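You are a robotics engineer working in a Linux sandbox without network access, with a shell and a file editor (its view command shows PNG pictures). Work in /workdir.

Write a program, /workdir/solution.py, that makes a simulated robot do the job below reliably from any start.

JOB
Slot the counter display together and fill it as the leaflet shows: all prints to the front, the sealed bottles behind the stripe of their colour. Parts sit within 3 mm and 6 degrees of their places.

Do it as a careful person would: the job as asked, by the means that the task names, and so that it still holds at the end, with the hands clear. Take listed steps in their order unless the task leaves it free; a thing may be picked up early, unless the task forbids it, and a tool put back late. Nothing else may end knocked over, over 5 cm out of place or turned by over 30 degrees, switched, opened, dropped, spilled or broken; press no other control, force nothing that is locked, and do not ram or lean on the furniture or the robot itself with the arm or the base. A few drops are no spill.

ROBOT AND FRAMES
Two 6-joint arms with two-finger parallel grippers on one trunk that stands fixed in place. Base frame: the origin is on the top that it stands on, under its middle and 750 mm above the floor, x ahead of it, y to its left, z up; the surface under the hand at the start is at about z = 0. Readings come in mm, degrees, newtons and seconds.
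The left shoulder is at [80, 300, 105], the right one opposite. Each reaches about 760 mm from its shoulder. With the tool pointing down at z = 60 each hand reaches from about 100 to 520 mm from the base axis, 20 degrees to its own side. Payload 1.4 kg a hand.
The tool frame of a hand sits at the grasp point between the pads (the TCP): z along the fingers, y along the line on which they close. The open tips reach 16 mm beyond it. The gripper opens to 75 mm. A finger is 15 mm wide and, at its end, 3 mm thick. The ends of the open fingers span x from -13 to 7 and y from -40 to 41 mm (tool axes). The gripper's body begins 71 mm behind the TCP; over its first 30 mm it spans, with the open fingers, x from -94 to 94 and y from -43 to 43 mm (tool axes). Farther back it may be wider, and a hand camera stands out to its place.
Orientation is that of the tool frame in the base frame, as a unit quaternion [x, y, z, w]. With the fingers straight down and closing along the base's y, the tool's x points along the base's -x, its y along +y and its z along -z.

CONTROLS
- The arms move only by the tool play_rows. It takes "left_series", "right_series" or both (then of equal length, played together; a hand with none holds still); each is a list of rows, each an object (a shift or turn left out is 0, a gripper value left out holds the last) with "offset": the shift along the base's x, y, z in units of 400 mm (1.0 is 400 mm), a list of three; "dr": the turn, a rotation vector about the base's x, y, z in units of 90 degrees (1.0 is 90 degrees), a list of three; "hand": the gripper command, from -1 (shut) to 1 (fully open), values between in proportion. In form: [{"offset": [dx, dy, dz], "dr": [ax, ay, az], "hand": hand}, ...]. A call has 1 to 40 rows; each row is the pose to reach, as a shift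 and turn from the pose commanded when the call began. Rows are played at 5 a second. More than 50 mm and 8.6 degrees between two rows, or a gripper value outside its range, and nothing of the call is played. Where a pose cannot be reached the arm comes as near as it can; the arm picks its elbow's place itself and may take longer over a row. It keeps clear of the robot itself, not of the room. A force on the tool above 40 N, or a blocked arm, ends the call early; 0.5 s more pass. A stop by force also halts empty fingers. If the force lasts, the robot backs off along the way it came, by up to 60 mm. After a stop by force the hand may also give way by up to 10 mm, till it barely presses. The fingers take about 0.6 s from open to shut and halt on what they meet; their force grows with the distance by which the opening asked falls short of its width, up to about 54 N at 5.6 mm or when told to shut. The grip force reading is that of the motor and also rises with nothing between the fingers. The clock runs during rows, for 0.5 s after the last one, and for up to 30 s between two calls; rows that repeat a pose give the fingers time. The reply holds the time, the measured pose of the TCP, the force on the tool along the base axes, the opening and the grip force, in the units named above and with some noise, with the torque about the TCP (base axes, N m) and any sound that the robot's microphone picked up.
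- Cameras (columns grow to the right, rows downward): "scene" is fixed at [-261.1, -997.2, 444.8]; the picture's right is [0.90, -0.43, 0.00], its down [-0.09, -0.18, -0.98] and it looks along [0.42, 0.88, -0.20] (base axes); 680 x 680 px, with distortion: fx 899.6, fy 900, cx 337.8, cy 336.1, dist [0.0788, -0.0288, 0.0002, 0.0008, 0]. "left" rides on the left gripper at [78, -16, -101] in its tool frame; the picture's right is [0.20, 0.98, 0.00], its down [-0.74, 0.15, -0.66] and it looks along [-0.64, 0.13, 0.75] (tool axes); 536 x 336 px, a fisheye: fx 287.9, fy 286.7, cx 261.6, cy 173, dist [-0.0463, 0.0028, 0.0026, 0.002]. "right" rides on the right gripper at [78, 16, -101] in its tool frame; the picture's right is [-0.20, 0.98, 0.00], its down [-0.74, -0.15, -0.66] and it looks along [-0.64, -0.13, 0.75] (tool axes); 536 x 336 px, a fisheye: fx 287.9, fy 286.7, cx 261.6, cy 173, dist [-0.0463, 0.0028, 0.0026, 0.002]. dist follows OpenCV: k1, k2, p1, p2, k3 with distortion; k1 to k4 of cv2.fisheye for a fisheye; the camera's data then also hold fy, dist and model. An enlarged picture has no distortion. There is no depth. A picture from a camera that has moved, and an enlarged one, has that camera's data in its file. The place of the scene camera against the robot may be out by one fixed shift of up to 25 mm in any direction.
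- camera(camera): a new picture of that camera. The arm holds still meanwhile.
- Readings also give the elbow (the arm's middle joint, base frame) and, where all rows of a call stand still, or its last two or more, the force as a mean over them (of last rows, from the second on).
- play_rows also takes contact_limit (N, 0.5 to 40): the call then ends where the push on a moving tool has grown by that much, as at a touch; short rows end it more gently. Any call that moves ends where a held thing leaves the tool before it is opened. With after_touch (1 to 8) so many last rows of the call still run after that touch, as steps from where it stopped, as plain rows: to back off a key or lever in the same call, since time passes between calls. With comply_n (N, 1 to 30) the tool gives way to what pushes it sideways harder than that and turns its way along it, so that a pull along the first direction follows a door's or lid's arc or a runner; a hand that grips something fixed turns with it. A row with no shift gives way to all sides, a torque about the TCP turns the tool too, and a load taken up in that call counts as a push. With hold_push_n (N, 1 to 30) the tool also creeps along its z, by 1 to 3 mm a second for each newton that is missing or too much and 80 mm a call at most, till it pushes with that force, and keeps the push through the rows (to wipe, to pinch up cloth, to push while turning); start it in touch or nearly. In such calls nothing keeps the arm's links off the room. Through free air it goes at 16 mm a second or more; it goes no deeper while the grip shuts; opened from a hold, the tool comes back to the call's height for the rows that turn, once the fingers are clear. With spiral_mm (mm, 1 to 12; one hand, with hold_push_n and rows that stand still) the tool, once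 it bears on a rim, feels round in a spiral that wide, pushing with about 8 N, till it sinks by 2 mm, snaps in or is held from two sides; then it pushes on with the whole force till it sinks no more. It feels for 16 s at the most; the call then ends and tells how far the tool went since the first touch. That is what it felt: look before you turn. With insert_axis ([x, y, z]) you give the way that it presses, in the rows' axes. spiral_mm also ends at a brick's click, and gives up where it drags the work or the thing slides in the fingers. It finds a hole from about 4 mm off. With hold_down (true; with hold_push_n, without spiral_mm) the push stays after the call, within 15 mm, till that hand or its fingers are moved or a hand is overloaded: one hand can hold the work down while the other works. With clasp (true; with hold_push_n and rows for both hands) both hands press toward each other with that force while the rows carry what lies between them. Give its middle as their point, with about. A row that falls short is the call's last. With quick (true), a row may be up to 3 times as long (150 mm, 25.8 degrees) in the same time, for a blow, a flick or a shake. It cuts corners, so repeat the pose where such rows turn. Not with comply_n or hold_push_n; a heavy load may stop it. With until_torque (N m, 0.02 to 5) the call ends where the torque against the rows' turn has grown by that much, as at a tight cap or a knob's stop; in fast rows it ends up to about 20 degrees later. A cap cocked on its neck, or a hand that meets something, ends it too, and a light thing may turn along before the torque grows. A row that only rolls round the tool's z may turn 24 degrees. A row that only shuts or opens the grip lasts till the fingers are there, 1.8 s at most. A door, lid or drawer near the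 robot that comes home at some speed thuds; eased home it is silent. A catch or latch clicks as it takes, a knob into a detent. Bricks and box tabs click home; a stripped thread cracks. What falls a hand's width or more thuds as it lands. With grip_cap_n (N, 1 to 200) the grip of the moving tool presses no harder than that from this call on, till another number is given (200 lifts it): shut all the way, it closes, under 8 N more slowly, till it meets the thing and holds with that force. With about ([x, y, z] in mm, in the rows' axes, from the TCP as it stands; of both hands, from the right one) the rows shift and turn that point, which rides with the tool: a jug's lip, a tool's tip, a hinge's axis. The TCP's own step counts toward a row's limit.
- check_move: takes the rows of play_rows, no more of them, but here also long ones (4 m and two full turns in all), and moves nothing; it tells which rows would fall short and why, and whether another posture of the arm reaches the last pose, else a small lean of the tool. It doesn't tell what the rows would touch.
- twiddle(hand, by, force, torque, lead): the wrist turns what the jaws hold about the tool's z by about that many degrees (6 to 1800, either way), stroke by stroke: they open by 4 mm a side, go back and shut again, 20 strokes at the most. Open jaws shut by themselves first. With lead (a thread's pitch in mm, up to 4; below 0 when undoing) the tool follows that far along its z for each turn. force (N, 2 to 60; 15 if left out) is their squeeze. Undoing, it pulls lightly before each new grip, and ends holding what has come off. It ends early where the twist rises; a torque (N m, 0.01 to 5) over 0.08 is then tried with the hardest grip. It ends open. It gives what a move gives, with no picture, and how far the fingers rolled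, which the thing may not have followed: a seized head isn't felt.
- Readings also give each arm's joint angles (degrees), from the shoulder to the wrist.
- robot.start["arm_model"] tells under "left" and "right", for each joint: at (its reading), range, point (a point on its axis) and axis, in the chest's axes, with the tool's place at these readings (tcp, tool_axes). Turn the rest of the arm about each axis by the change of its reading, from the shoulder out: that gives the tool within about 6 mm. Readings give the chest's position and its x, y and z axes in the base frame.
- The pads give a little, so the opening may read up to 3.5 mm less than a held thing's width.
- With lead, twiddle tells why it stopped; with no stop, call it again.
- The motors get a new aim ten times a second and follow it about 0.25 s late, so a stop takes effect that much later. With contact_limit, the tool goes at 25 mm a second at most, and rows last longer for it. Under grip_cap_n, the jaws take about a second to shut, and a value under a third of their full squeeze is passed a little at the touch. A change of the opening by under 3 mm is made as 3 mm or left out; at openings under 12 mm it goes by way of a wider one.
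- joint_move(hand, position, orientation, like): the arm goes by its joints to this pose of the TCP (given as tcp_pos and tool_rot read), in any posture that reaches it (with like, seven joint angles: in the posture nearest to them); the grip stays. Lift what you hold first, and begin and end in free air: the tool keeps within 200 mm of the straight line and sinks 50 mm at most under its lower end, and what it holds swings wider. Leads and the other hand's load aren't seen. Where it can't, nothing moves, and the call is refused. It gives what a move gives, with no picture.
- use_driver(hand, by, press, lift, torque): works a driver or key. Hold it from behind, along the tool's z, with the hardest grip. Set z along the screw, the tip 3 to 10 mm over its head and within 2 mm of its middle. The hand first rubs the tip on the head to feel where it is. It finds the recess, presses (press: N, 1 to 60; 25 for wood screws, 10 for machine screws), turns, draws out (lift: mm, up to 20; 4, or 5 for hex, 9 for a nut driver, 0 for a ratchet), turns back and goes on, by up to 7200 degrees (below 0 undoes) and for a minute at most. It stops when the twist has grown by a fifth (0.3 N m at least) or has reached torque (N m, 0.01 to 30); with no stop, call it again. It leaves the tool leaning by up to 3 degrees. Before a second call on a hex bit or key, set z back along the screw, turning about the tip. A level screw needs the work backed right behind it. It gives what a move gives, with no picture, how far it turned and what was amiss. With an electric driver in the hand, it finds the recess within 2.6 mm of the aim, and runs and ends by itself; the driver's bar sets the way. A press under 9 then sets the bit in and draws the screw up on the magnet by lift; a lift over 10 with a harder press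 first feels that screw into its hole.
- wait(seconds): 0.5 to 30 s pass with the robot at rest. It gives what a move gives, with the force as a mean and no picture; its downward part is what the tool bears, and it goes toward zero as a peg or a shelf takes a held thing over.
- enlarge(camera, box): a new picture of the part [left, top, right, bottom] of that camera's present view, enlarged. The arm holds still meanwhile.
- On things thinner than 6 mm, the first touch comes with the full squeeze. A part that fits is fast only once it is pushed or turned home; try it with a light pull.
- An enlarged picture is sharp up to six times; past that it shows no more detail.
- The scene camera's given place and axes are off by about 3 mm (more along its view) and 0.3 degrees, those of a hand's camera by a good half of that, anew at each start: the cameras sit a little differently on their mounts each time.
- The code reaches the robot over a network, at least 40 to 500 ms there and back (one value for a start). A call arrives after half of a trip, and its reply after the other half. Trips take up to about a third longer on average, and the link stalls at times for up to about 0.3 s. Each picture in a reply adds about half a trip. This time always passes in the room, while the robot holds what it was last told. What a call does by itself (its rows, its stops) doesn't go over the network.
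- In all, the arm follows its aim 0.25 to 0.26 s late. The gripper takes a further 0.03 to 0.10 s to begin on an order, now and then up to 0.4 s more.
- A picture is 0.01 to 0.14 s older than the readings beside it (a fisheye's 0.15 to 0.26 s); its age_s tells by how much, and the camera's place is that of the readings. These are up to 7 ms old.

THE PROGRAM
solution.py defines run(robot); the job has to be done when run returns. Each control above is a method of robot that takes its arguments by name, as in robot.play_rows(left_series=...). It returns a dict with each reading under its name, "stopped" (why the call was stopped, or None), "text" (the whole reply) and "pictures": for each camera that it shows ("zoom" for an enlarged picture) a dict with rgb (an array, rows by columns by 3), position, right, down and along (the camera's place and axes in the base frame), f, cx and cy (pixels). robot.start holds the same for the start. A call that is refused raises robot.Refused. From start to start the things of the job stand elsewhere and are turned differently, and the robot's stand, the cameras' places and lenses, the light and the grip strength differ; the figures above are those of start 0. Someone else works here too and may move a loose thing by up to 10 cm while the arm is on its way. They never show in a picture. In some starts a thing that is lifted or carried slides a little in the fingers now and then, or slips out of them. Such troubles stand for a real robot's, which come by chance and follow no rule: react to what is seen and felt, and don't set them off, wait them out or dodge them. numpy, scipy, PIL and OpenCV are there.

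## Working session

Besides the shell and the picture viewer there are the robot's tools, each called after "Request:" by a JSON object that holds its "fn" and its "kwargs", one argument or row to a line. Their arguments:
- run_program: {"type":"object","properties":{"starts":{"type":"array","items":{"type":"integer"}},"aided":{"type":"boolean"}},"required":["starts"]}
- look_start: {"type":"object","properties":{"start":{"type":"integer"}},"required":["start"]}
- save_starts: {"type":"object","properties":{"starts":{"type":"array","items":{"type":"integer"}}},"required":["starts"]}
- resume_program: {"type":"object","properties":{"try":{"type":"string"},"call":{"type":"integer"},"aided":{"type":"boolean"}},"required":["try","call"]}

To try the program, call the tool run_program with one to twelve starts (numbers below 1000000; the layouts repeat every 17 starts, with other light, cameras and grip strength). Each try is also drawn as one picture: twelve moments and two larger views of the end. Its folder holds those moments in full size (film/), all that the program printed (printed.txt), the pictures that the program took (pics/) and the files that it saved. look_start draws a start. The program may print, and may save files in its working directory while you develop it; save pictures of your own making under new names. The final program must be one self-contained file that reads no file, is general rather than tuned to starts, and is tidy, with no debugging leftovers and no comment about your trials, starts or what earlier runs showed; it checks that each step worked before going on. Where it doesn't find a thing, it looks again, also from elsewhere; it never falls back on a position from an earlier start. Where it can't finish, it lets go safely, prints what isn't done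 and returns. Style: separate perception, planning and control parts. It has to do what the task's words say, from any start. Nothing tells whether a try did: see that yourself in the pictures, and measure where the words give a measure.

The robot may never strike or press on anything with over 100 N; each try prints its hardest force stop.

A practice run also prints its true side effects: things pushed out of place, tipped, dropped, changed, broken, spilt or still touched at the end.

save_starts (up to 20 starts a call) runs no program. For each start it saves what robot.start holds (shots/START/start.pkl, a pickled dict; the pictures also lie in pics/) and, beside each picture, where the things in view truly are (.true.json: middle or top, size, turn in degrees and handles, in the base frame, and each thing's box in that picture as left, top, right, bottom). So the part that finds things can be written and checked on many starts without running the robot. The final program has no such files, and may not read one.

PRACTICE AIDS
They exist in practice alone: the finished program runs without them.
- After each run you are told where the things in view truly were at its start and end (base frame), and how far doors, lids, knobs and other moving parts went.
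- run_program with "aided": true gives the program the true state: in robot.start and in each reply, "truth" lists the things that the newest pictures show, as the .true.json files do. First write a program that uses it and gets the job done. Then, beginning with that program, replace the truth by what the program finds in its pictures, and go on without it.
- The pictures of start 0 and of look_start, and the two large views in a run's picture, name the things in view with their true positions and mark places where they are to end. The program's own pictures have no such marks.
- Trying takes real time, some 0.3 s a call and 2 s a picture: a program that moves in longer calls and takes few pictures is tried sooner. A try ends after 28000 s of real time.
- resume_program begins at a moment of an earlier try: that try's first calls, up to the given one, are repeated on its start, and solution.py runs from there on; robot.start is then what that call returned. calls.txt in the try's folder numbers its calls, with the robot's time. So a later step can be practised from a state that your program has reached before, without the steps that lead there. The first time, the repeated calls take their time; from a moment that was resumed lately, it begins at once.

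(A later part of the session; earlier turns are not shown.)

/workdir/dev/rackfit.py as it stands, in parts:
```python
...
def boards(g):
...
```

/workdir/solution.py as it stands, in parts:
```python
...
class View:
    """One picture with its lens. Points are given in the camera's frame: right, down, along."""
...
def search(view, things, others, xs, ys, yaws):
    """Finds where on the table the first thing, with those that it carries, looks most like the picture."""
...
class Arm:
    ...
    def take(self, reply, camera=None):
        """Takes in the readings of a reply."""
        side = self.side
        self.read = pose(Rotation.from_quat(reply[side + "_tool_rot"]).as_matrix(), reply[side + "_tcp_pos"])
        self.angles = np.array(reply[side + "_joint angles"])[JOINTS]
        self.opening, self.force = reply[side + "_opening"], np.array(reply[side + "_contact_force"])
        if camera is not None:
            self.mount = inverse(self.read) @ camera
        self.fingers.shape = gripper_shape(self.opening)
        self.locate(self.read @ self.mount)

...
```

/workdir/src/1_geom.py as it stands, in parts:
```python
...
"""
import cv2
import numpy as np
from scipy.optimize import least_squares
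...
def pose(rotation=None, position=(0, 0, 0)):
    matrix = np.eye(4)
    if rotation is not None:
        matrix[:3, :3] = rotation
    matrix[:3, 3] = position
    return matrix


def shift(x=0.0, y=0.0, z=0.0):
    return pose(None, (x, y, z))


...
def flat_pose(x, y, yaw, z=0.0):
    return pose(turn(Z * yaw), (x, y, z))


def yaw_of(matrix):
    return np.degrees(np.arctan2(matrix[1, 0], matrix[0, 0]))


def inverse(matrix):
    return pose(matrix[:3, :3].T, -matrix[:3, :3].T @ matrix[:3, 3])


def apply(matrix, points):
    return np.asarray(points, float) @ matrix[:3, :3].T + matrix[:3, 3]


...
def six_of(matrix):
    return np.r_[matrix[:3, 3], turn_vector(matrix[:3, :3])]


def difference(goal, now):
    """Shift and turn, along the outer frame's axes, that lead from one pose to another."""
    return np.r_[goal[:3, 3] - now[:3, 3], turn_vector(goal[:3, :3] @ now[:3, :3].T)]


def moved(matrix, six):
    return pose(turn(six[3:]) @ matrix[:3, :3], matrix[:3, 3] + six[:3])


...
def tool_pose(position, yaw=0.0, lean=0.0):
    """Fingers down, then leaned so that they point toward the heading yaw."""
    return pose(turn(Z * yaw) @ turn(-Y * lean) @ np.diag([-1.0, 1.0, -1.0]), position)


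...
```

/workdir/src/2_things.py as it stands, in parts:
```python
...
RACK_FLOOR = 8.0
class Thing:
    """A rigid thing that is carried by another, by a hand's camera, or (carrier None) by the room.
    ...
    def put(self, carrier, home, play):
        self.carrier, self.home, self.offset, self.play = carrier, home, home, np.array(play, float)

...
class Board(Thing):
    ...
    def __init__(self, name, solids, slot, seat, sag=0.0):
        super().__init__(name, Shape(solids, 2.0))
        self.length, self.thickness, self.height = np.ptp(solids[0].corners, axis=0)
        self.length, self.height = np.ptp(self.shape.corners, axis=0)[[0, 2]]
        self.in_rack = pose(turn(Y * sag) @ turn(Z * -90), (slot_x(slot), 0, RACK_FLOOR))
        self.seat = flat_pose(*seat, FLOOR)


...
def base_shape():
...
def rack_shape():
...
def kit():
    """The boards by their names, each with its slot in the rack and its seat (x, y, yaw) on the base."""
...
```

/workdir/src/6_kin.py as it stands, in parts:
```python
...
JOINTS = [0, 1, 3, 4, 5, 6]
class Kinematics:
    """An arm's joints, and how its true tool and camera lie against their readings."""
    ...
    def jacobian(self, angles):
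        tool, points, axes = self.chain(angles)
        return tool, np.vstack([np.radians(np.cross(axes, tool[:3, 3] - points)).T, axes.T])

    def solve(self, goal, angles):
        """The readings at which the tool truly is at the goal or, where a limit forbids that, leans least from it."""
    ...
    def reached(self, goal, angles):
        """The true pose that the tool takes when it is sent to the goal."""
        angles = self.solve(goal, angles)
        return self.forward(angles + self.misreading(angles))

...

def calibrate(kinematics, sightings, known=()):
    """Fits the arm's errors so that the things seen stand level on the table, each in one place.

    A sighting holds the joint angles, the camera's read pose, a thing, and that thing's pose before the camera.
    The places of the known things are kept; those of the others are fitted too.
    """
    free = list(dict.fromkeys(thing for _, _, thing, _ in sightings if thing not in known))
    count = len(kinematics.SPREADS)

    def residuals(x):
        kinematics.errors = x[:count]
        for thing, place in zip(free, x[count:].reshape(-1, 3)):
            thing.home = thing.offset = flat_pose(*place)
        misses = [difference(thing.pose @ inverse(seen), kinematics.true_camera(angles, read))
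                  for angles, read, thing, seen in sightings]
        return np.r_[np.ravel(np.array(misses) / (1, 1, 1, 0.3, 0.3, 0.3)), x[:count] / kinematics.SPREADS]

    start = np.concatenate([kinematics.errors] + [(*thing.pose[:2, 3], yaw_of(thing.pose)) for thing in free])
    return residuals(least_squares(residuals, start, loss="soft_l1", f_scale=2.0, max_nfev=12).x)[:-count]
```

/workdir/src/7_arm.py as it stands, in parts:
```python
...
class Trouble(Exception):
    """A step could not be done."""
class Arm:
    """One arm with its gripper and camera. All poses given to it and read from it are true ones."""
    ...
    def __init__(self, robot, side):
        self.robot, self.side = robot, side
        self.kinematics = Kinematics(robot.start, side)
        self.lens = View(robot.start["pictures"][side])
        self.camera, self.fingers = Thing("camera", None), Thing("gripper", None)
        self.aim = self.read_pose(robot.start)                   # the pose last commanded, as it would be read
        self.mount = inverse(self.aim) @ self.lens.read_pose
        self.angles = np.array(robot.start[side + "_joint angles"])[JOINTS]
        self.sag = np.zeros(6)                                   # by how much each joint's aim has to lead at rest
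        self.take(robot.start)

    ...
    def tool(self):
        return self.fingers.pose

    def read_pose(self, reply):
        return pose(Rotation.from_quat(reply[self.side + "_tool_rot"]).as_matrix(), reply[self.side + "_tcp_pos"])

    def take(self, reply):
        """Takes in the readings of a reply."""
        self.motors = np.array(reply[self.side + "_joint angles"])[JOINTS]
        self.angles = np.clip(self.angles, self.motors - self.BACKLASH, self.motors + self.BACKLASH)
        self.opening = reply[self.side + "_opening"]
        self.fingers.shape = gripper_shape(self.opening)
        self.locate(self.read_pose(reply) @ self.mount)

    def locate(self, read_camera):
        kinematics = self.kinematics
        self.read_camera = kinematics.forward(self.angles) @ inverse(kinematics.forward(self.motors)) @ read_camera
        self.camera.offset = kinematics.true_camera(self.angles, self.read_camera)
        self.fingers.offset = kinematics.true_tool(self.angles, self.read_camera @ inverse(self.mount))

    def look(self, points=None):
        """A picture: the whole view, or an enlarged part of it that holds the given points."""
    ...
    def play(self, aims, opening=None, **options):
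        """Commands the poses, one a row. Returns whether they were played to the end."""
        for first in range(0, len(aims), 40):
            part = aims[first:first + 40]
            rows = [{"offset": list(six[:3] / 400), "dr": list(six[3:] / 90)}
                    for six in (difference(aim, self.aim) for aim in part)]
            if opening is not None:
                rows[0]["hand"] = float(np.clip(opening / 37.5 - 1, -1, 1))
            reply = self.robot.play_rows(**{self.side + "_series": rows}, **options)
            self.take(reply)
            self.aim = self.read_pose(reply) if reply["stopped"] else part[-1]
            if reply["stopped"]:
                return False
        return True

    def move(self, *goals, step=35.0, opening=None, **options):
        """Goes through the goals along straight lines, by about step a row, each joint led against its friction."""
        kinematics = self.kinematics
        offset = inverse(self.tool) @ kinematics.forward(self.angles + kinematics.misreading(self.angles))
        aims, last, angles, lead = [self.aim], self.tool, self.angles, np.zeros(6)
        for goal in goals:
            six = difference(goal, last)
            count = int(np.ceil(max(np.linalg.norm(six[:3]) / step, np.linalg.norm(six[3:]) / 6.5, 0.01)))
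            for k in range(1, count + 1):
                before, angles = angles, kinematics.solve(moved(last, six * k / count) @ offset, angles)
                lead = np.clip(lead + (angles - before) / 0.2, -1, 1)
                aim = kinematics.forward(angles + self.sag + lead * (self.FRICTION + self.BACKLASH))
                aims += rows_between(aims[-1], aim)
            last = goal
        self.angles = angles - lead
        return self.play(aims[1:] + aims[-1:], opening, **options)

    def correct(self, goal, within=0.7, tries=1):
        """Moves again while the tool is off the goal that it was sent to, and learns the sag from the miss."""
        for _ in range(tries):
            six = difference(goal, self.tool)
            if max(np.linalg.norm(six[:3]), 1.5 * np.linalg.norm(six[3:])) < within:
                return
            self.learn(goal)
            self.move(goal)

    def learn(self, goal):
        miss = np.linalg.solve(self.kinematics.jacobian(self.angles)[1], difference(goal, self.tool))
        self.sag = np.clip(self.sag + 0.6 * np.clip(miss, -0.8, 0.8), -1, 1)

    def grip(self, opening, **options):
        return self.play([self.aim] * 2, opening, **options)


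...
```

View /workdir/v/a.png

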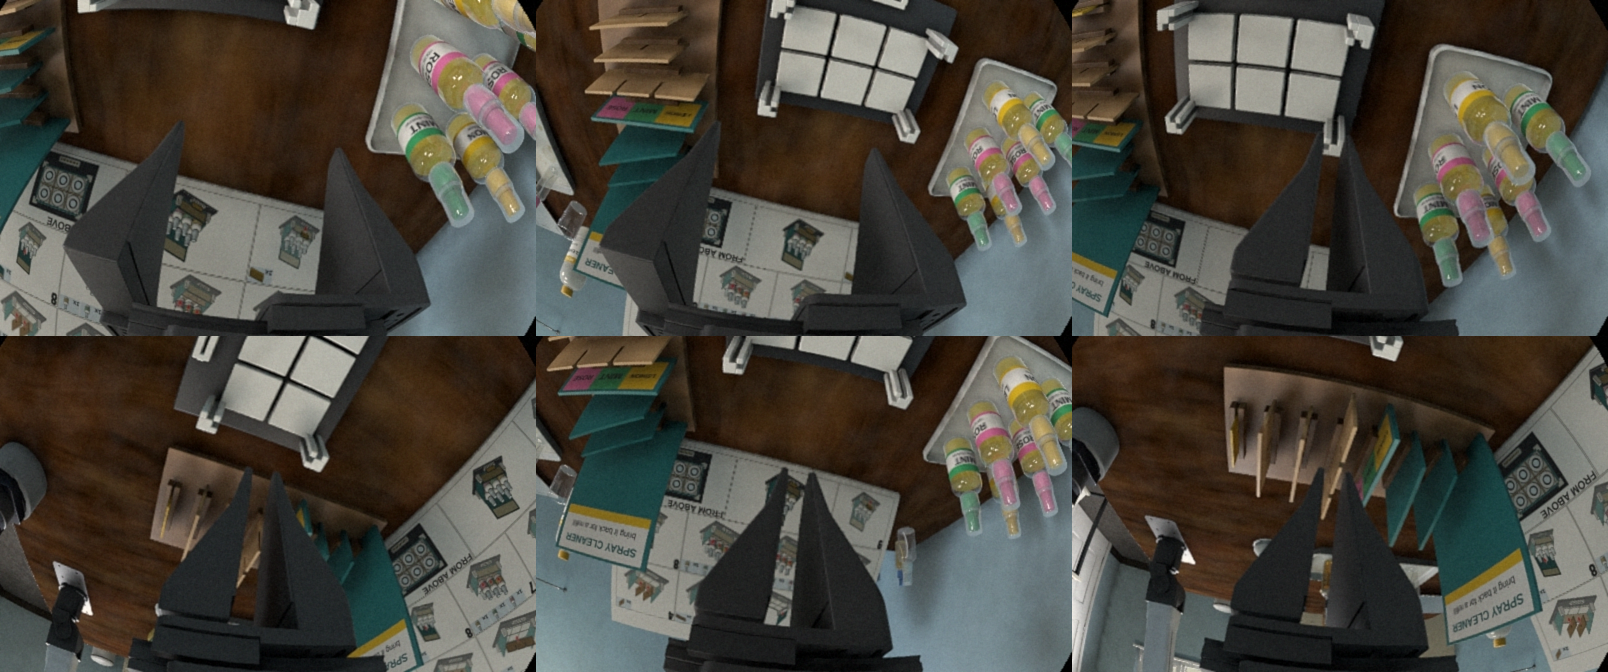

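```bash
cd /workdir; python3 - <<'E'
import pickle,numpy as np
s=pickle.load(open('shots/0/start.pkl','rb'))
print(s['arm_model']['left']['range']); print(s['arm_model']['right']['range'])
E
git init -q . 2>/dev/null; printf 'runs\nshots\nv\npics\nstart0\n__pycache__\n' > .gitignore; git add -A >/dev/null 2>&1; git -c user.name=me -c user.email=me@x commit -qm wip 2>&1 | tail -1
python3 - <<'E'
import re
p='/workdir/src/2_things.py'; s=open(p).read()
s=s.replace('''        self.length, self.thickness, self.height = np.ptp(solids[0].corners, axis=0)
        self.length, self.height = np.ptp(self.shape.corners, axis=0)[[0, 2]]
''','''        self.length, self.thickness, self.height = np.ptp(self.shape.corners, axis=0)
        self.foot = np.array([-X, X]) * self.length / 2
''')
open(p,'w').write(s)
E
cat > src/5_scene.py <<'E'


FINE, COARSE = (1.2, 0.7, 0.4, 0.25, 0.2), (3.0, 2.2, 1.5, 1.0, 0.7, 0.4, 0.25, 0.2)
IN_RACK, IN_HAND = (2, 0.3, 0.1, 1.5, 0.1, 0.3), (1, 0.25, 1, 0.3, 0.7, 0.3)


class Scene:
    """The things of the job, each where it was last seen."""

    def __init__(self, grippers):
        self.base, self.rack, self.boards = Thing("base", base_shape()), Thing("rack", rack_shape()), kit()
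        self.bottles, self.grippers = [], grippers
        for board in self.boards.values():
            board.put(self.rack, board.in_rack, IN_RACK)

    def parts(self):
        return list(self.boards.values()) + self.bottles

    def on(self, carrier):
        """A thing and the parts that it carries."""
        return [carrier] + [part for part in self.parts() if part.carrier is carrier]

    def update(self, view, things, reaches=FINE):
        """Fits the things to a picture. Returns how well each agrees with it."""
        others = [thing for thing in self.grippers + [self.base, self.rack] + self.parts() if thing not in things]
        for thing in things:
            if thing.carrier is None:
                thing.home = thing.offset
        return fit(view, things, others, reaches)
E
cat > src/8_job.py <<'E'


class Job:
    """The leaflet's steps."""

    def __init__(self, robot):
        self.left, self.right = Arm(robot, "left"), Arm(robot, "right")
        self.scene = Scene([self.left.fingers, self.right.fingers])
        self.base, self.rack, self.boards = self.scene.base, self.scene.rack, self.scene.boards

    def steps(self):
        steps = [("find the base and the rack", self.survey), ("take up the sign", self.take_sign)]
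        steps += [("fit the " + name, partial(self.fit_board, self.boards[name])) for name in FRAME]
        return steps

    # ---- finding things

    def survey(self):
        arm, scene = self.left, self.scene
        for hand in (self.left, self.right):
            hand.move(shift(z=SAFE_HEIGHT - hand.tool[2, 3]) @ hand.tool)
        arm.move(tool_pose((290, 215, SAFE_HEIGHT)), opening=75)
        view = arm.look()
        for root, area in ((self.base, ((200, 390), (140, 380))), (self.rack, ((280, 420), (-40, 160)))):
            root.offset, _ = search(view, scene.on(root), [arm.fingers], *area, (-14, 0, 14))
        self.calibrate(arm, [on_table(self.base) @ station for station in LEFT_STATIONS], view)

    def calibrate(self, arm, stations, view=None, known=()):
        """Looks at the base and the rack from several stations, and learns the arm's errors from that."""
        sightings = []
        for count, station in enumerate([None] * (view is not None) + stations):
            if station is not None:
                arm.move(station, opening=10)
                arm.learn(station)
                view = arm.look()
            for root in (self.base, self.rack):
                before, rough = root.offset, len(sightings) < 4
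                root.play = np.array((20, 20, 20, 5, 5, 5) if rough else (4, 4, 4, 1, 1, 1), float)
                if self.scene.update(view, self.scene.on(root), COARSE if rough else FINE)[root] > 0.45:
                    sightings.append((arm.angles, arm.read_camera, root, inverse(view.pose) @ root.pose))
                root.offset = before
                if sightings:
                    calibrate(arm.kinematics, sightings, known)
                arm.locate(view.read_pose)
                view.pose = arm.camera.pose

    # ---- boards

    def pick(self, arm, board, grasp, approach):
        """Takes a board by its faces and draws it up out of the rack."""
        def goal():
            slot = flat_pose(*board.offset[:2, 3], -90, RACK_FLOOR)
            return on_table(self.rack, self.rack.pose[2, 3]) @ slot @ grasp

        arm.move(approach @ goal(), opening=24)
        self.scene.update(arm.look(), self.scene.on(self.rack), COARSE)
        near = moved(goal(), 0.2 * six_of(approach))
        arm.move(near, step=20)
        arm.correct(near, 1.5)
        self.scene.update(arm.look(), self.scene.on(self.rack))
        held = goal()
        arm.move(held, step=8)
        arm.correct(held, 1.2, 2)
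        arm.grip(0)
        if not 1 < arm.opening + 1 - board.thickness + 2 < 4:
            raise Trouble("the fingers missed it")
        inside = inverse(arm.tool) @ board.pose
        flat = inverse(grasp)
        flat[[0, 2], 3] = inside[[0, 2], 3]
        board.put(arm.camera, inverse(arm.camera.pose) @ arm.tool @ flat, (1.5, 1.5, 1.5, 0.7, 1, 0.7))
        arm.move(shift(z=28) @ held, step=7)

    def take_sign(self):
        arm, sign = self.right, self.boards["sign"]
        self.left.move(on_table(self.base) @ LEFT_STATIONS[-1])
        self.calibrate(arm, [on_table(self.rack) @ station for station in RIGHT_STATIONS], known=(self.base, self.rack))
        self.pick(arm, sign, SIGN_GRASP, shift(y=-60))
        arm.move(shift(0, -150, 5) @ arm.tool, step=20)

    def tool_for(self, arm, part, place):
        """The tool's pose that brings a held part to a place given from its seat."""
        return self.base.pose @ part.seat @ place @ inverse(part.pose) @ arm.tool

    def place_of(self, part):
        return inverse(self.base.pose @ part.seat) @ part.pose

    def watch(self, arm, part, close=True):
        """Looks at a held part and the display."""
        around = np.vstack([apply(part.pose, part.foot * 1.2), apply(self.base.pose @ part.seat, part.foot * 1.2)])
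        around = np.vstack([around + 25 * axis for axis in (X, -X, Y, -Y)])
        agreement = self.scene.update(arm.look(around if close else None), self.scene.on(self.base) + [part],
                                      FINE if close else COARSE)
        part.put(part.carrier, part.offset, IN_HAND)
        return agreement

    def hover(self, arm, part, place, within=0.8):
        """Brings a held part to a place by sight."""
        for _ in range(5):
            goal = self.tool_for(arm, part, place)
            arm.move(goal, step=12)
            arm.correct(goal, within, 2)
            self.watch(arm, part)
            miss = np.abs(apply(self.place_of(part), part.foot) - apply(place, part.foot)).max(axis=0)
            if np.all(miss < (1.3 * within, within, 3)):
                return

    def pass_gate(self, arm, part, gate):
        """Lowers a held part past a height at which it has to enter a slot."""
        for _ in range(8):
            self.hover(arm, part, shift(z=gate + 3.5))
            arm.move(self.tool_for(arm, part, shift(z=gate - 10)), step=2.5)
            self.watch(arm, part)
            if apply(self.place_of(part), part.foot)[:, 2].max() < gate - 3:
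                return
        raise Trouble("it does not enter its slot")

    def fit_board(self, board):
        arm, plan = self.left, PLANS[board.name]
        above = on_table(self.rack) @ board.in_rack @ plan.grasp
        arm.move(raised(arm.tool), raised(above), opening=24)
        self.pick(arm, board, plan.grasp, shift(z=55))
        start = self.tool_for(arm, board, plan.way[0])
        arm.move(shift(0, 30, 70) @ arm.tool, shift(z=100 - plan.way[0][2, 3]) @ start, shift(z=6) @ start)
        self.watch(arm, board, close=False)
        for place in plan.way:
            self.hover(arm, board, place, 2.0)
        for gate in plan.gates:
            self.pass_gate(arm, board, gate)
        arm.move(self.tool_for(arm, board, shift(z=-5)), step=5)
        self.watch(arm, board)
        rest = self.tool_for(arm, board, np.eye(4))
        arm.move(rest)
        arm.grip(14)
        board.put(self.base, inverse(self.base.pose) @ board.pose, (2, 1, 2, 4, 2, 1))
        arm.move(shift(z=30) @ rest, step=12)
        self.scene.update(arm.look(), self.scene.on(self.base))
        board.home, board.play = board.seat, np.array(plan.play, float)


def run(robot):
    job = Job(robot)
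    for name, step in job.steps():
        step()
E
cat > src/6_plans.py <<'E'


SAFE_HEIGHT = 170.0      # the open fingers pass over the bottles at this height

# Where the hands look from, given from the base (left hand) and from the rack (right hand).
LEFT_STATIONS = [tool_pose((35, -110, 150), -90, 15), tool_pose((5, -50, 150), -80),
                 tool_pose((35, -10, 170), 0, 25), tool_pose((5, 55, 145))]
RIGHT_STATIONS = [tool_pose((-40, -110, 175), 60, 10), tool_pose((-70, -50, 165), 20, 10),
                  tool_pose((-20, -60, 150), 90, 15), tool_pose((60, -120, 170), 90, 40)]

# How a board goes in: the tool's pose on it, the places (from its seat) that it passes on its way down,
# the heights at which it has to enter a slot, and its play once it is in.
Plan = namedtuple("Plan", "grasp way gates play")
SIDE_PLAN = Plan(tool_pose((-4, 0, 58), 0, 20), [shift(z=52)], [40], (0.4, 0.4, 0.3, 0.8, 0.3, 0.4))
SHORT_PLAN = Plan(tool_pose((-26, 0, 44), 0, 15), [shift(z=62)], [50, 25, 8], (0.4, 0.4, 0.3, 1.5, 0.5, 0.4))
PLANS = {
    "left side board": SIDE_PLAN,
    "right side board": SIDE_PLAN,
    "long divider": Plan(tool_pose((-5, 0, 43), 0, 10), [flat_pose(0, 0, 20, 85), flat_pose(0, 0, 20, 16)], [8],
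                         (0.4, 0.4, 0.3, 4, 0.3, 0.3)),
    "left short divider": SHORT_PLAN,
    "right short divider": SHORT_PLAN,
    "front board": Plan(tool_pose((-8, 0, 45), 0, 12), [shift(0, -4, 62), shift(0, -4, 46)], [40],
                        (0.4, 0.4, 0.3, 0.8, 0.3, 0.4)),
}
FRAME = list(PLANS)
SIGN_GRASP = tool_pose((40, 0, 160), 180, 70)


def on_table(thing, z=0.0):
    return flat_pose(*thing.pose[:2, 3], yaw_of(thing.pose), z)


def raised(tool):
    return shift(z=max(SAFE_HEIGHT - tool[2, 3], 0)) @ tool
E
mv src/6_kin.py src/6a_kin.py; mv src/6_plans.py src/6b_plans.py
python3 - <<'E'
p='/workdir/src/1_geom.py'; s=open(p).read()
s=s.replace('import cv2\n','from collections import namedtuple\nfrom functools import partial\n\nimport cv2\n',1)
open(p,'w').write(s)
p='/workdir/src/7_arm.py'; s=open(p).read()
s=s.replace('''            if reply["stopped"]:
                return False
''','''            if reply["stopped"]:
                return False
            if any("out of reach" in key for key in reply):
                self.aim = self.read_pose(reply)
                self.take(self.robot.joint_move(hand=self.side, position=reply[self.side + "_tcp_pos"],
                                                orientation=reply[self.side + "_tool_rot"]))
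                return False
''')
s=s.replace('''        miss = np.linalg.solve(self.kinematics.jacobian(self.angles)[1], difference(goal, self.tool))
''','''        miss = self.wanted - self.angles
''').replace('def learn(self, goal):','def learn(self):').replace('self.learn(goal)','self.learn()')
s=s.replace('''        self.angles = angles - lead
''','''        self.wanted, self.angles = angles, angles - lead
''')
s=s.replace('''        self.angles = np.array(robot.start[side + "_joint angles"])[JOINTS]
''','''        self.angles = self.wanted = np.array(robot.start[side + "_joint angles"])[JOINTS]
''')
open(p,'w').write(s)
p='/workdir/src/8_job.py'; s=open(p).read()
s=s.replace('arm.learn(station)','arm.learn()')
open(p,'w').write(s)
E
cat > dev/hooks.py <<'E'


# ---------------- development hooks (not part of the final program) ----------------
import pickle, traceback, time as _time, base64, os
np.set_printoptions(precision=1, suppress=True, linewidth=200)
LOG = []
RESUME = globals().get('RESUME'); STOP = globals().get('STOP')
class Recorder:
    def __init__(s, robot, first=0):
        s._r = robot; s.start = robot.start; s.Refused = robot.Refused; s.n = first; s.last = robot.start
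        LOG.append(('start', s.n, {}, s._strip(robot.start)))
    def _strip(s, r):
        r = dict(r); r['pictures'] = {k: {a: b for a, b in v.items() if a != 'rgb'} for k, v in r.get('pictures', {}).items()}; return r
    def __getattr__(s, name):
        def call(**kw):
            s.n += 1
            r = getattr(s._r, name)(**kw)
            for p in r.get('pictures', {}).values(): p['call'] = s.n
            LOG.append((name, s.n, kw, s._strip(r)))
            if 'time_s' in r: s.last = r
            if r.get('stopped'): say('  STOPPED', s.n, r['stopped'], r['text'][:200])
            for k in r:
                if 'reach' in k or 'sound' in k or 'slip' in k: say('  NOTE', s.n, k, r[k])
            return r
        return call
_out = open('trace.txt', 'w')
def say(*a):
    print(*a, file=_out); _out.flush()
_view_init = View.__init__
def _vi(s, picture):
    _view_init(s, picture); s.call = picture.get('call', 0)
View.__init__ = _vi
def _state(t):
    return dict(name=t.name, pose=t.pose, home=t.home, offset=t.offset, play=t.play, carrier=None if t.carrier is None else t.carrier.name,
                opening=2 * (np.abs(t.shape.solids[1].corners[:, 1]).max() - 27.5) if t.name == 'gripper' else None)
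_fit = fit
def _ab(n): return ''.join(w[0] for w in n.split()) if ' ' in n else n
def fit(view, things, others, reaches):
    before = [_state(t) for t in things]
    q = _fit(view, things, others, reaches)
    LOG.append(('fit', view.call, dict(camera=view.pose, before=before, after=[_state(t) for t in things], others=[_state(t) for t in others], reaches=reaches), {t.name: v for t, v in q.items()}))
    say('  fit', view.call, things[0].name, six_of(things[0].pose), ' '.join('%s %.2f' % (_ab(t.name), v) for t, v in q.items()))
    return q
def _wrap(cls, name, after):
    f = getattr(cls, name, None)
    if f is None: return
    def g(self, *a, **k):
        r = f(self, *a, **k); after(self, r, *a, **k); return r
    setattr(cls, name, g)
def _watched(job, r, arm, part, *a, **k):
    P = job.place_of(part); holder = job.right if part.carrier is job.right.camera else job.left
    say('    at', (apply(P, part.foot) - part.foot).ravel(), 'rot', six_of(P)[3:], 'hand', six_of(inverse(part.pose) @ holder.tool @ pose(np.diag([-1., 1, -1]))), 'F', np.array(ROBOT.last[holder.side + '_contact_force']))
_wrap(Job, 'watch', _watched)
_wrap(Arm, 'move', lambda arm, r, *g, **k: say('  move', ROBOT.n, arm.side[0], arm.tool[:3, 3].round(), 'miss', difference(arm.tool, g[-1]), 'dq', (arm.angles - arm.wanted).round(1), 'sag', arm.sag))
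_wrap(Arm, 'grip', lambda arm, r, *g, **k: say('  grip', ROBOT.n, arm.side[0], arm.opening, np.array(ROBOT.last[arm.side + '_contact_force'])))
_wrap(Job, 'calibrate', lambda job, r, arm, *g, **k: say('  calibrated', arm.kinematics.errors, six_of(job.base.pose), six_of(job.rack.pose)))
def _things(job):
    return [job.base, job.rack, job.left.camera, job.right.camera] + job.scene.parts()
def _save(job, k):
    T = _things(job)
    d = dict(step=k, call=ROBOT.n, start=START, bottles=[b.colour for b in job.scene.bottles],
             things=[(None if t.carrier is None else T.index(t.carrier), {a: b for a, b in vars(t).items() if a not in ('shape', 'carrier')}) for t in T],
             arms=[dict({a: b for a, b in vars(arm).items() if isinstance(b, (np.ndarray, float, list))}, errors=arm.kinematics.errors) for arm in (job.left, job.right)],
             job={a: b for a, b in vars(job).items() if isinstance(b, (np.ndarray, float, int))})
    pickle.dump(d, open('ck%d.pkl' % k, 'wb'))
def _load(job, d, reply):
    job.scene.bottles[:] = [Bottle(c) for c in d['bottles']]
    T = _things(job)
    for t, (c, v) in zip(T, d['things']):
        vars(t).update({a: b for a, b in v.items() if a in ('home', 'offset', 'play') or t in job.scene.bottles}); t.carrier = None if c is None else T[c]
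    for arm, v in zip((job.left, job.right), d['arms']):
        v = dict(v); arm.kinematics.errors = v.pop('errors'); vars(arm).update(v); arm.take(reply)
    vars(job).update(d['job'])
_steps = Job.steps
def _dev_steps(job):
    steps = _steps(job); first = 0
    if RESUME:
        _load(job, CK, NOW); first = CK['step'] + 1
    def wrapped(k, name, step):
        def f():
            say('STEP', k, name, 'call', ROBOT.n, 't', ROBOT.last['time_s'])
            try: step()
            except Exception: say(traceback.format_exc()); raise
            _save(job, k)
        return f
    return [(name, wrapped(k, name, step)) for k, (name, step) in enumerate(steps)][first:STOP]
Job.steps = _dev_steps
_run = run
def run(robot):
    global ROBOT, START, CK, NOW
    ROBOT = Recorder(robot); NOW = START = robot.start
    if RESUME:
        CK = pickle.loads(base64.b64decode(RESUME)); START = ROBOT.start = CK['start']; ROBOT.n = CK['call']
    START = dict(START, pictures={k: dict(v, rgb=np.zeros(v['rgb'].shape[:2] + (3,), np.uint8)[:, :]) for k, v in START['pictures'].items() if k != 'scene'})
    try: _run(ROBOT)
    except Exception: print(traceback.format_exc()[-600:])
    say('END call', ROBOT.n, 't', ROBOT.last['time_s'], 'cpu', _time.process_time())
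    pickle.dump(LOG, open('log.pkl', 'wb'))
E
cat > build.sh <<'E'
#!/bin/sh
# build.sh final | build.sh [STOP [RUN STEP]]
cd /workdir; cat src/*.py > solution.py
if [ "$1" != final ]; then
  echo "STOP = ${1:-None}" >> solution.py
  [ -n "$2" ] && python3 -c "
import base64,pickle,glob,sys
f=sorted(glob.glob('runs/$2/ck$3.pkl'))[-1]; b=open(f,'rb').read()
print('RESUME =',base64.b64encode(b)); print(f,'call',pickle.loads(b)['call'],file=sys.stderr)" >> solution.py
  cat dev/hooks.py >> solution.py
fi
python3 -m py_compile solution.py
E
./build.sh 4
cat > dev/reach.py <<'E'
from lib import *
s=pickle.load(open('/workdir/shots/0/start.pkl','rb'))
for side,st,at in (('left',LEFT_STATIONS,(293,240)),('right',RIGHT_STATIONS,(352,40)),('right',RIGHT_STATIONS,(352,90))):
    K=Kinematics(s,side)
    for g in st:
        g=flat_pose(*at,0)@g; print(side,g[:3,3],difference(K.reached(g,K.rest),g),K.solve(g,K.rest))
K=Kinematics(s,'right'); B=kit()['sign']
for y in (40,90):
  for d in (shift(y=-60),shift(),shift(z=28),shift(0,-150,33)):
    g=d@flat_pose(352,y,0)@B.in_rack@SIGN_GRASP; print(g[:3,3],difference(K.reached(g,K.rest),g),K.solve(g,K.rest))
E
cd dev; python3 reach.py
```

```text
[[-148.0, 173.0], [-88.0, 118.0], [0.0, 0.0], [2.0, 175.0], [-88.0, 88.0], [2.0, 178.0], [-118.0, 118.0]]
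[[-148.0, 173.0], [-88.0, 118.0], [0.0, 0.0], [2.0, 175.0], [-88.0, 88.0], [2.0, 178.0], [-118.0, 118.0]]
bash: line 74: git: command not found
left [328. 130. 150.] [-0. -0. -0. -0. -0.  0.] [ 32.29   7.84  89.37  74.63  77.36 -56.81]
left [298. 190. 150.] [ 0.  0. -0.  0.  0.  0.] [ 31.95   3.97  94.79  81.23  90.   -48.04]
left [328. 230. 170.] [-0. -0.  0. -0. -0.  0.] [ 16.42 -11.18 105.15  61.92  96.86  14.95]
left [298. 295. 145.] [-0.  0. -0. -0. -0.  0.] [ 1.01  2.23 97.77 79.99 90.    1.01]
right [312. -70. 175.] [-0. -0. -0.  0.  0. -0.] [ 43.1   17.24  72.23  80.95  87.11 -16.66]
right [282. -10. 165.] [-0. -0. -0.  0. -0. -0.] [51.39 22.67 67.1  81.67 95.19 31.  ]
right [332. -20. 150.] [-0. -0. -0.  0. -0.  0.] [ 45.78  24.29  68.25  76.59  79.6  -43.23]
right [412. -80. 170.] [-0. -0. -0.  0.  0.  0.] [ 22.64  19.95  74.01  68.14  53.61 -61.44]
right [312. -20. 175.] [-0. -0. -0.  0.  0. -0.] [ 48.46  26.68  58.95  84.56  88.01 -11.37]
right [282.  40. 165.] [-0.   -0.   -0.    1.33 -0.83  0.08] [55.65 32.55 52.22 85.5  95.73 35.16]
right [332.  30. 150.] [-0. -0. -0. -0.  0. -0.] [ 50.46  34.82  52.17  81.34  80.52 -38.57]
right [412. -30. 170.] [-0. -0. -0.  0. -0. -0.] [ 29.21  24.06  68.71  64.97  55.87 -53.88]
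[476.58 -60.   167.9 ] [-0. -0. -0.  0. -0. -0.] [ 13.23  27.43  78.54  43.28  23.44 -54.9 ]
[476.58   0.   167.9 ] [-0. -0. -0.  0. -0. -0.] [ 20.71  28.68  78.85  29.26  27.96 -41.11]
[476.58   0.   195.9 ] [-0. -0. -0.  0. -0. -0.] [ 20.71  28.61  72.6   35.59  27.96 -41.11]
[ 476.58 -150.    200.9 ] [-0.    0.   -0.    0.   -0.12 -0.29] [  1.19  34.39  57.91  85.5   20.   -85.65]
[476.58 -10.   167.9 ] [-0. -0. -0.  0. -0. -0.] [ 19.5   28.22  79.2   31.08  27.15 -43.03]
[476.58  50.   167.9 ] [-0. -0. -0.  0.  0. -0.] [ 26.43  32.17  74.96  22.86  32.13 -33.25]
[476.58  50.   195.9 ] [-0. -0. -0.  0.  0.  0.] [ 26.43  32.15  68.63  29.21  32.13 -33.25]
[ 476.58 -100.    200.9 ] [-0. -0. -0.  0.  0.  0.] [  7.96  29.5   66.47  64.94  21.2  -67.5 ]
```

Request:
{"fn": "run_program", "kwargs": {
  "starts": [0,2]
}}

```text
start 0: the program ran to its end; ended at 134 s after 82 calls; force stops 0; side effects: display sign is still touched; picture: runs/012_start0/film.png
truly, at the start (base frame, mm): short divider middle [266.0, 40.0, 33.0], turned -90.0 degrees; short divider middle [300.0, 40.0, 33.0], turned -90.0 degrees; long divider middle [335.0, 40.0, 33.0], turned -90.0 degrees; striped front board middle [369.0, 40.0, 34.0], turned -90.0 degrees; sloped side board middle [403.0, 40.0, 51.0], turned -90.0 degrees; sloped side board middle [437.0, 40.0, 51.0], turned -90.0 degrees; tall sign board middle [474.0, 40.0, 101.0], turned -90.0 degrees; sealed lemon spray middle [402.0, 499.0, 64.0], turned 8.0 degrees; sealed mint spray middle [271.0, 480.0, 64.0], turned 58.0 degrees; sealed rose spray middle [346.0, 425.0, 64.0], turned 108.0 degrees; sealed lemon spray middle [281.0, 415.0, 64.0], turned 158.0 degrees; sealed mint spray middle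 [411.0, 434.0, 64.0], turned -152.0 degrees; sealed rose spray middle [337.0, 490.0, 64.0], turned -102.0 degrees; dust cap middle [395.0, -248.0, 112.0], turned 40.0 degrees; black spray button middle [395.0, -248.0, 113.0], slid to -0.0 (shut 0.0, open 6.0); sprayer middle [395.0, -248.0, 56.0], turned 40.0 degrees
truly, at the end (base frame, mm): price ticket middle [234.0, 40.0, 24.0], turned -90.0 degrees; short divider middle [266.0, 40.0, 33.0], turned -90.0 degrees; short divider middle [300.0, 40.0, 33.0], turned -90.0 degrees; long divider middle [335.0, 40.0, 33.0], turned -90.0 degrees; striped front board middle [369.0, 40.0, 34.0], turned -90.0 degrees; sloped side board middle [293.0, 308.0, 55.0], turned 0.0 degrees; sloped side board middle [293.0, 172.0, 55.0], turned 0.0 degrees; tall sign board middle [478.0, -112.0, 126.0], turned -91.0 degrees; sealed lemon spray middle [402.0, 499.0, 64.0], turned 8.0 degrees; sealed mint spray middle [271.0, 480.0, 64.0], turned 58.0 degrees; sealed rose spray middle [346.0, 425.0, 64.0], turned 108.0 degrees; sealed lemon spray middle [281.0, 415.0, 64.0], turned 158.0 degrees; sealed mint spray middle [411.0, 434.0, 64.0], turned -152.0 degrees; sealed rose spray middle [337.0, 490.0, 64.0], turned -102.0 degrees; display base middle [283.0, 240.0, 26.0], turned -90.0 degrees; pink spray button middle [552.0, -245.0, 106.0], slid to -0.0 (shut 0.0, open 6.0)
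truly, parts that move: black spray button slides from 0 (shut) to 6 (open) mm: -0 at the start, -0 to -0 on the way, -0 at the end; pink spray button slides from 0 (shut) to 6 (open) mm: -0 at the start, -0 to -0 on the way, -0 at the end; white spray button slides from 0 (shut) to 6 (open) mm: -0 at the start, -0 to -0 on the way, -0 at the end

start 2: the program ran to its end; ended at 146 s after 81 calls; force stops 0; side effects: display sign is still touched; picture: runs/012_start2/film.png
truly, at the start (base frame, mm): price ticket middle [234.0, 90.0, 24.0], turned -90.0 degrees; short divider middle [266.0, 90.0, 33.0], turned -90.0 degrees; short divider middle [300.0, 90.0, 33.0], turned -90.0 degrees; long divider middle [335.0, 90.0, 33.0], turned -90.0 degrees; striped front board middle [369.0, 90.0, 34.0], turned -90.0 degrees; sloped side board middle [403.0, 90.0, 51.0], turned -90.0 degrees; sloped side board middle [437.0, 90.0, 51.0], turned -90.0 degrees; tall sign board middle [474.0, 90.0, 101.0], turned -90.0 degrees; sealed lemon spray middle [355.0, 531.0, 64.0], turned 8.0 degrees; sealed mint spray middle [225.0, 512.0, 64.0], turned 58.0 degrees; sealed rose spray middle [300.0, 457.0, 64.0], turned 108.0 degrees; sealed lemon spray middle [234.0, 447.0, 64.0], turned 158.0 degrees; sealed mint spray middle [459.0, 425.0, 60.0], turned 144.0 degrees; sealed rose spray middle [290.0, 522.0, 64.0], turned -102.0 degrees; dust cap middle [395.0, -198.0, 112.0], turned 40.0 degrees; black spray button middle [395.0, -198.0, 113.0], slid to -0.0 (shut 0.0, open 6.0)
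truly, at the end (base frame, mm): price ticket middle [234.0, 90.0, 24.0], turned -90.0 degrees; short divider middle [266.0, 90.0, 33.0], turned -90.0 degrees; short divider middle [300.0, 90.0, 33.0], turned -90.0 degrees; long divider middle [335.0, 90.0, 33.0], turned -90.0 degrees; striped front board middle [369.0, 90.0, 34.0], turned -90.0 degrees; sloped side board middle [293.0, 358.0, 55.0], turned 0.0 degrees; sloped side board middle [293.0, 222.0, 55.0], turned 0.0 degrees; tall sign board middle [470.0, -65.0, 122.0], turned -91.0 degrees; sealed lemon spray middle [355.0, 531.0, 64.0], turned 8.0 degrees; sealed mint spray middle [225.0, 512.0, 64.0], turned 58.0 degrees; sealed rose spray middle [300.0, 457.0, 64.0], turned 108.0 degrees; sealed lemon spray middle [234.0, 447.0, 64.0], turned 158.0 degrees; sealed mint spray middle [459.0, 425.0, 60.0], turned 144.0 degrees; sealed rose spray middle [290.0, 522.0, 64.0], turned -102.0 degrees; display base middle [283.0, 290.0, 26.0], turned -90.0 degrees; dust cap middle [472.0, -227.0, 112.0], turned -70.0 degrees
truly, parts that move: black spray button slides from 0 (shut) to 6 (open) mm: -0 at the start, -0 to -0 on the way, -0 at the end
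```

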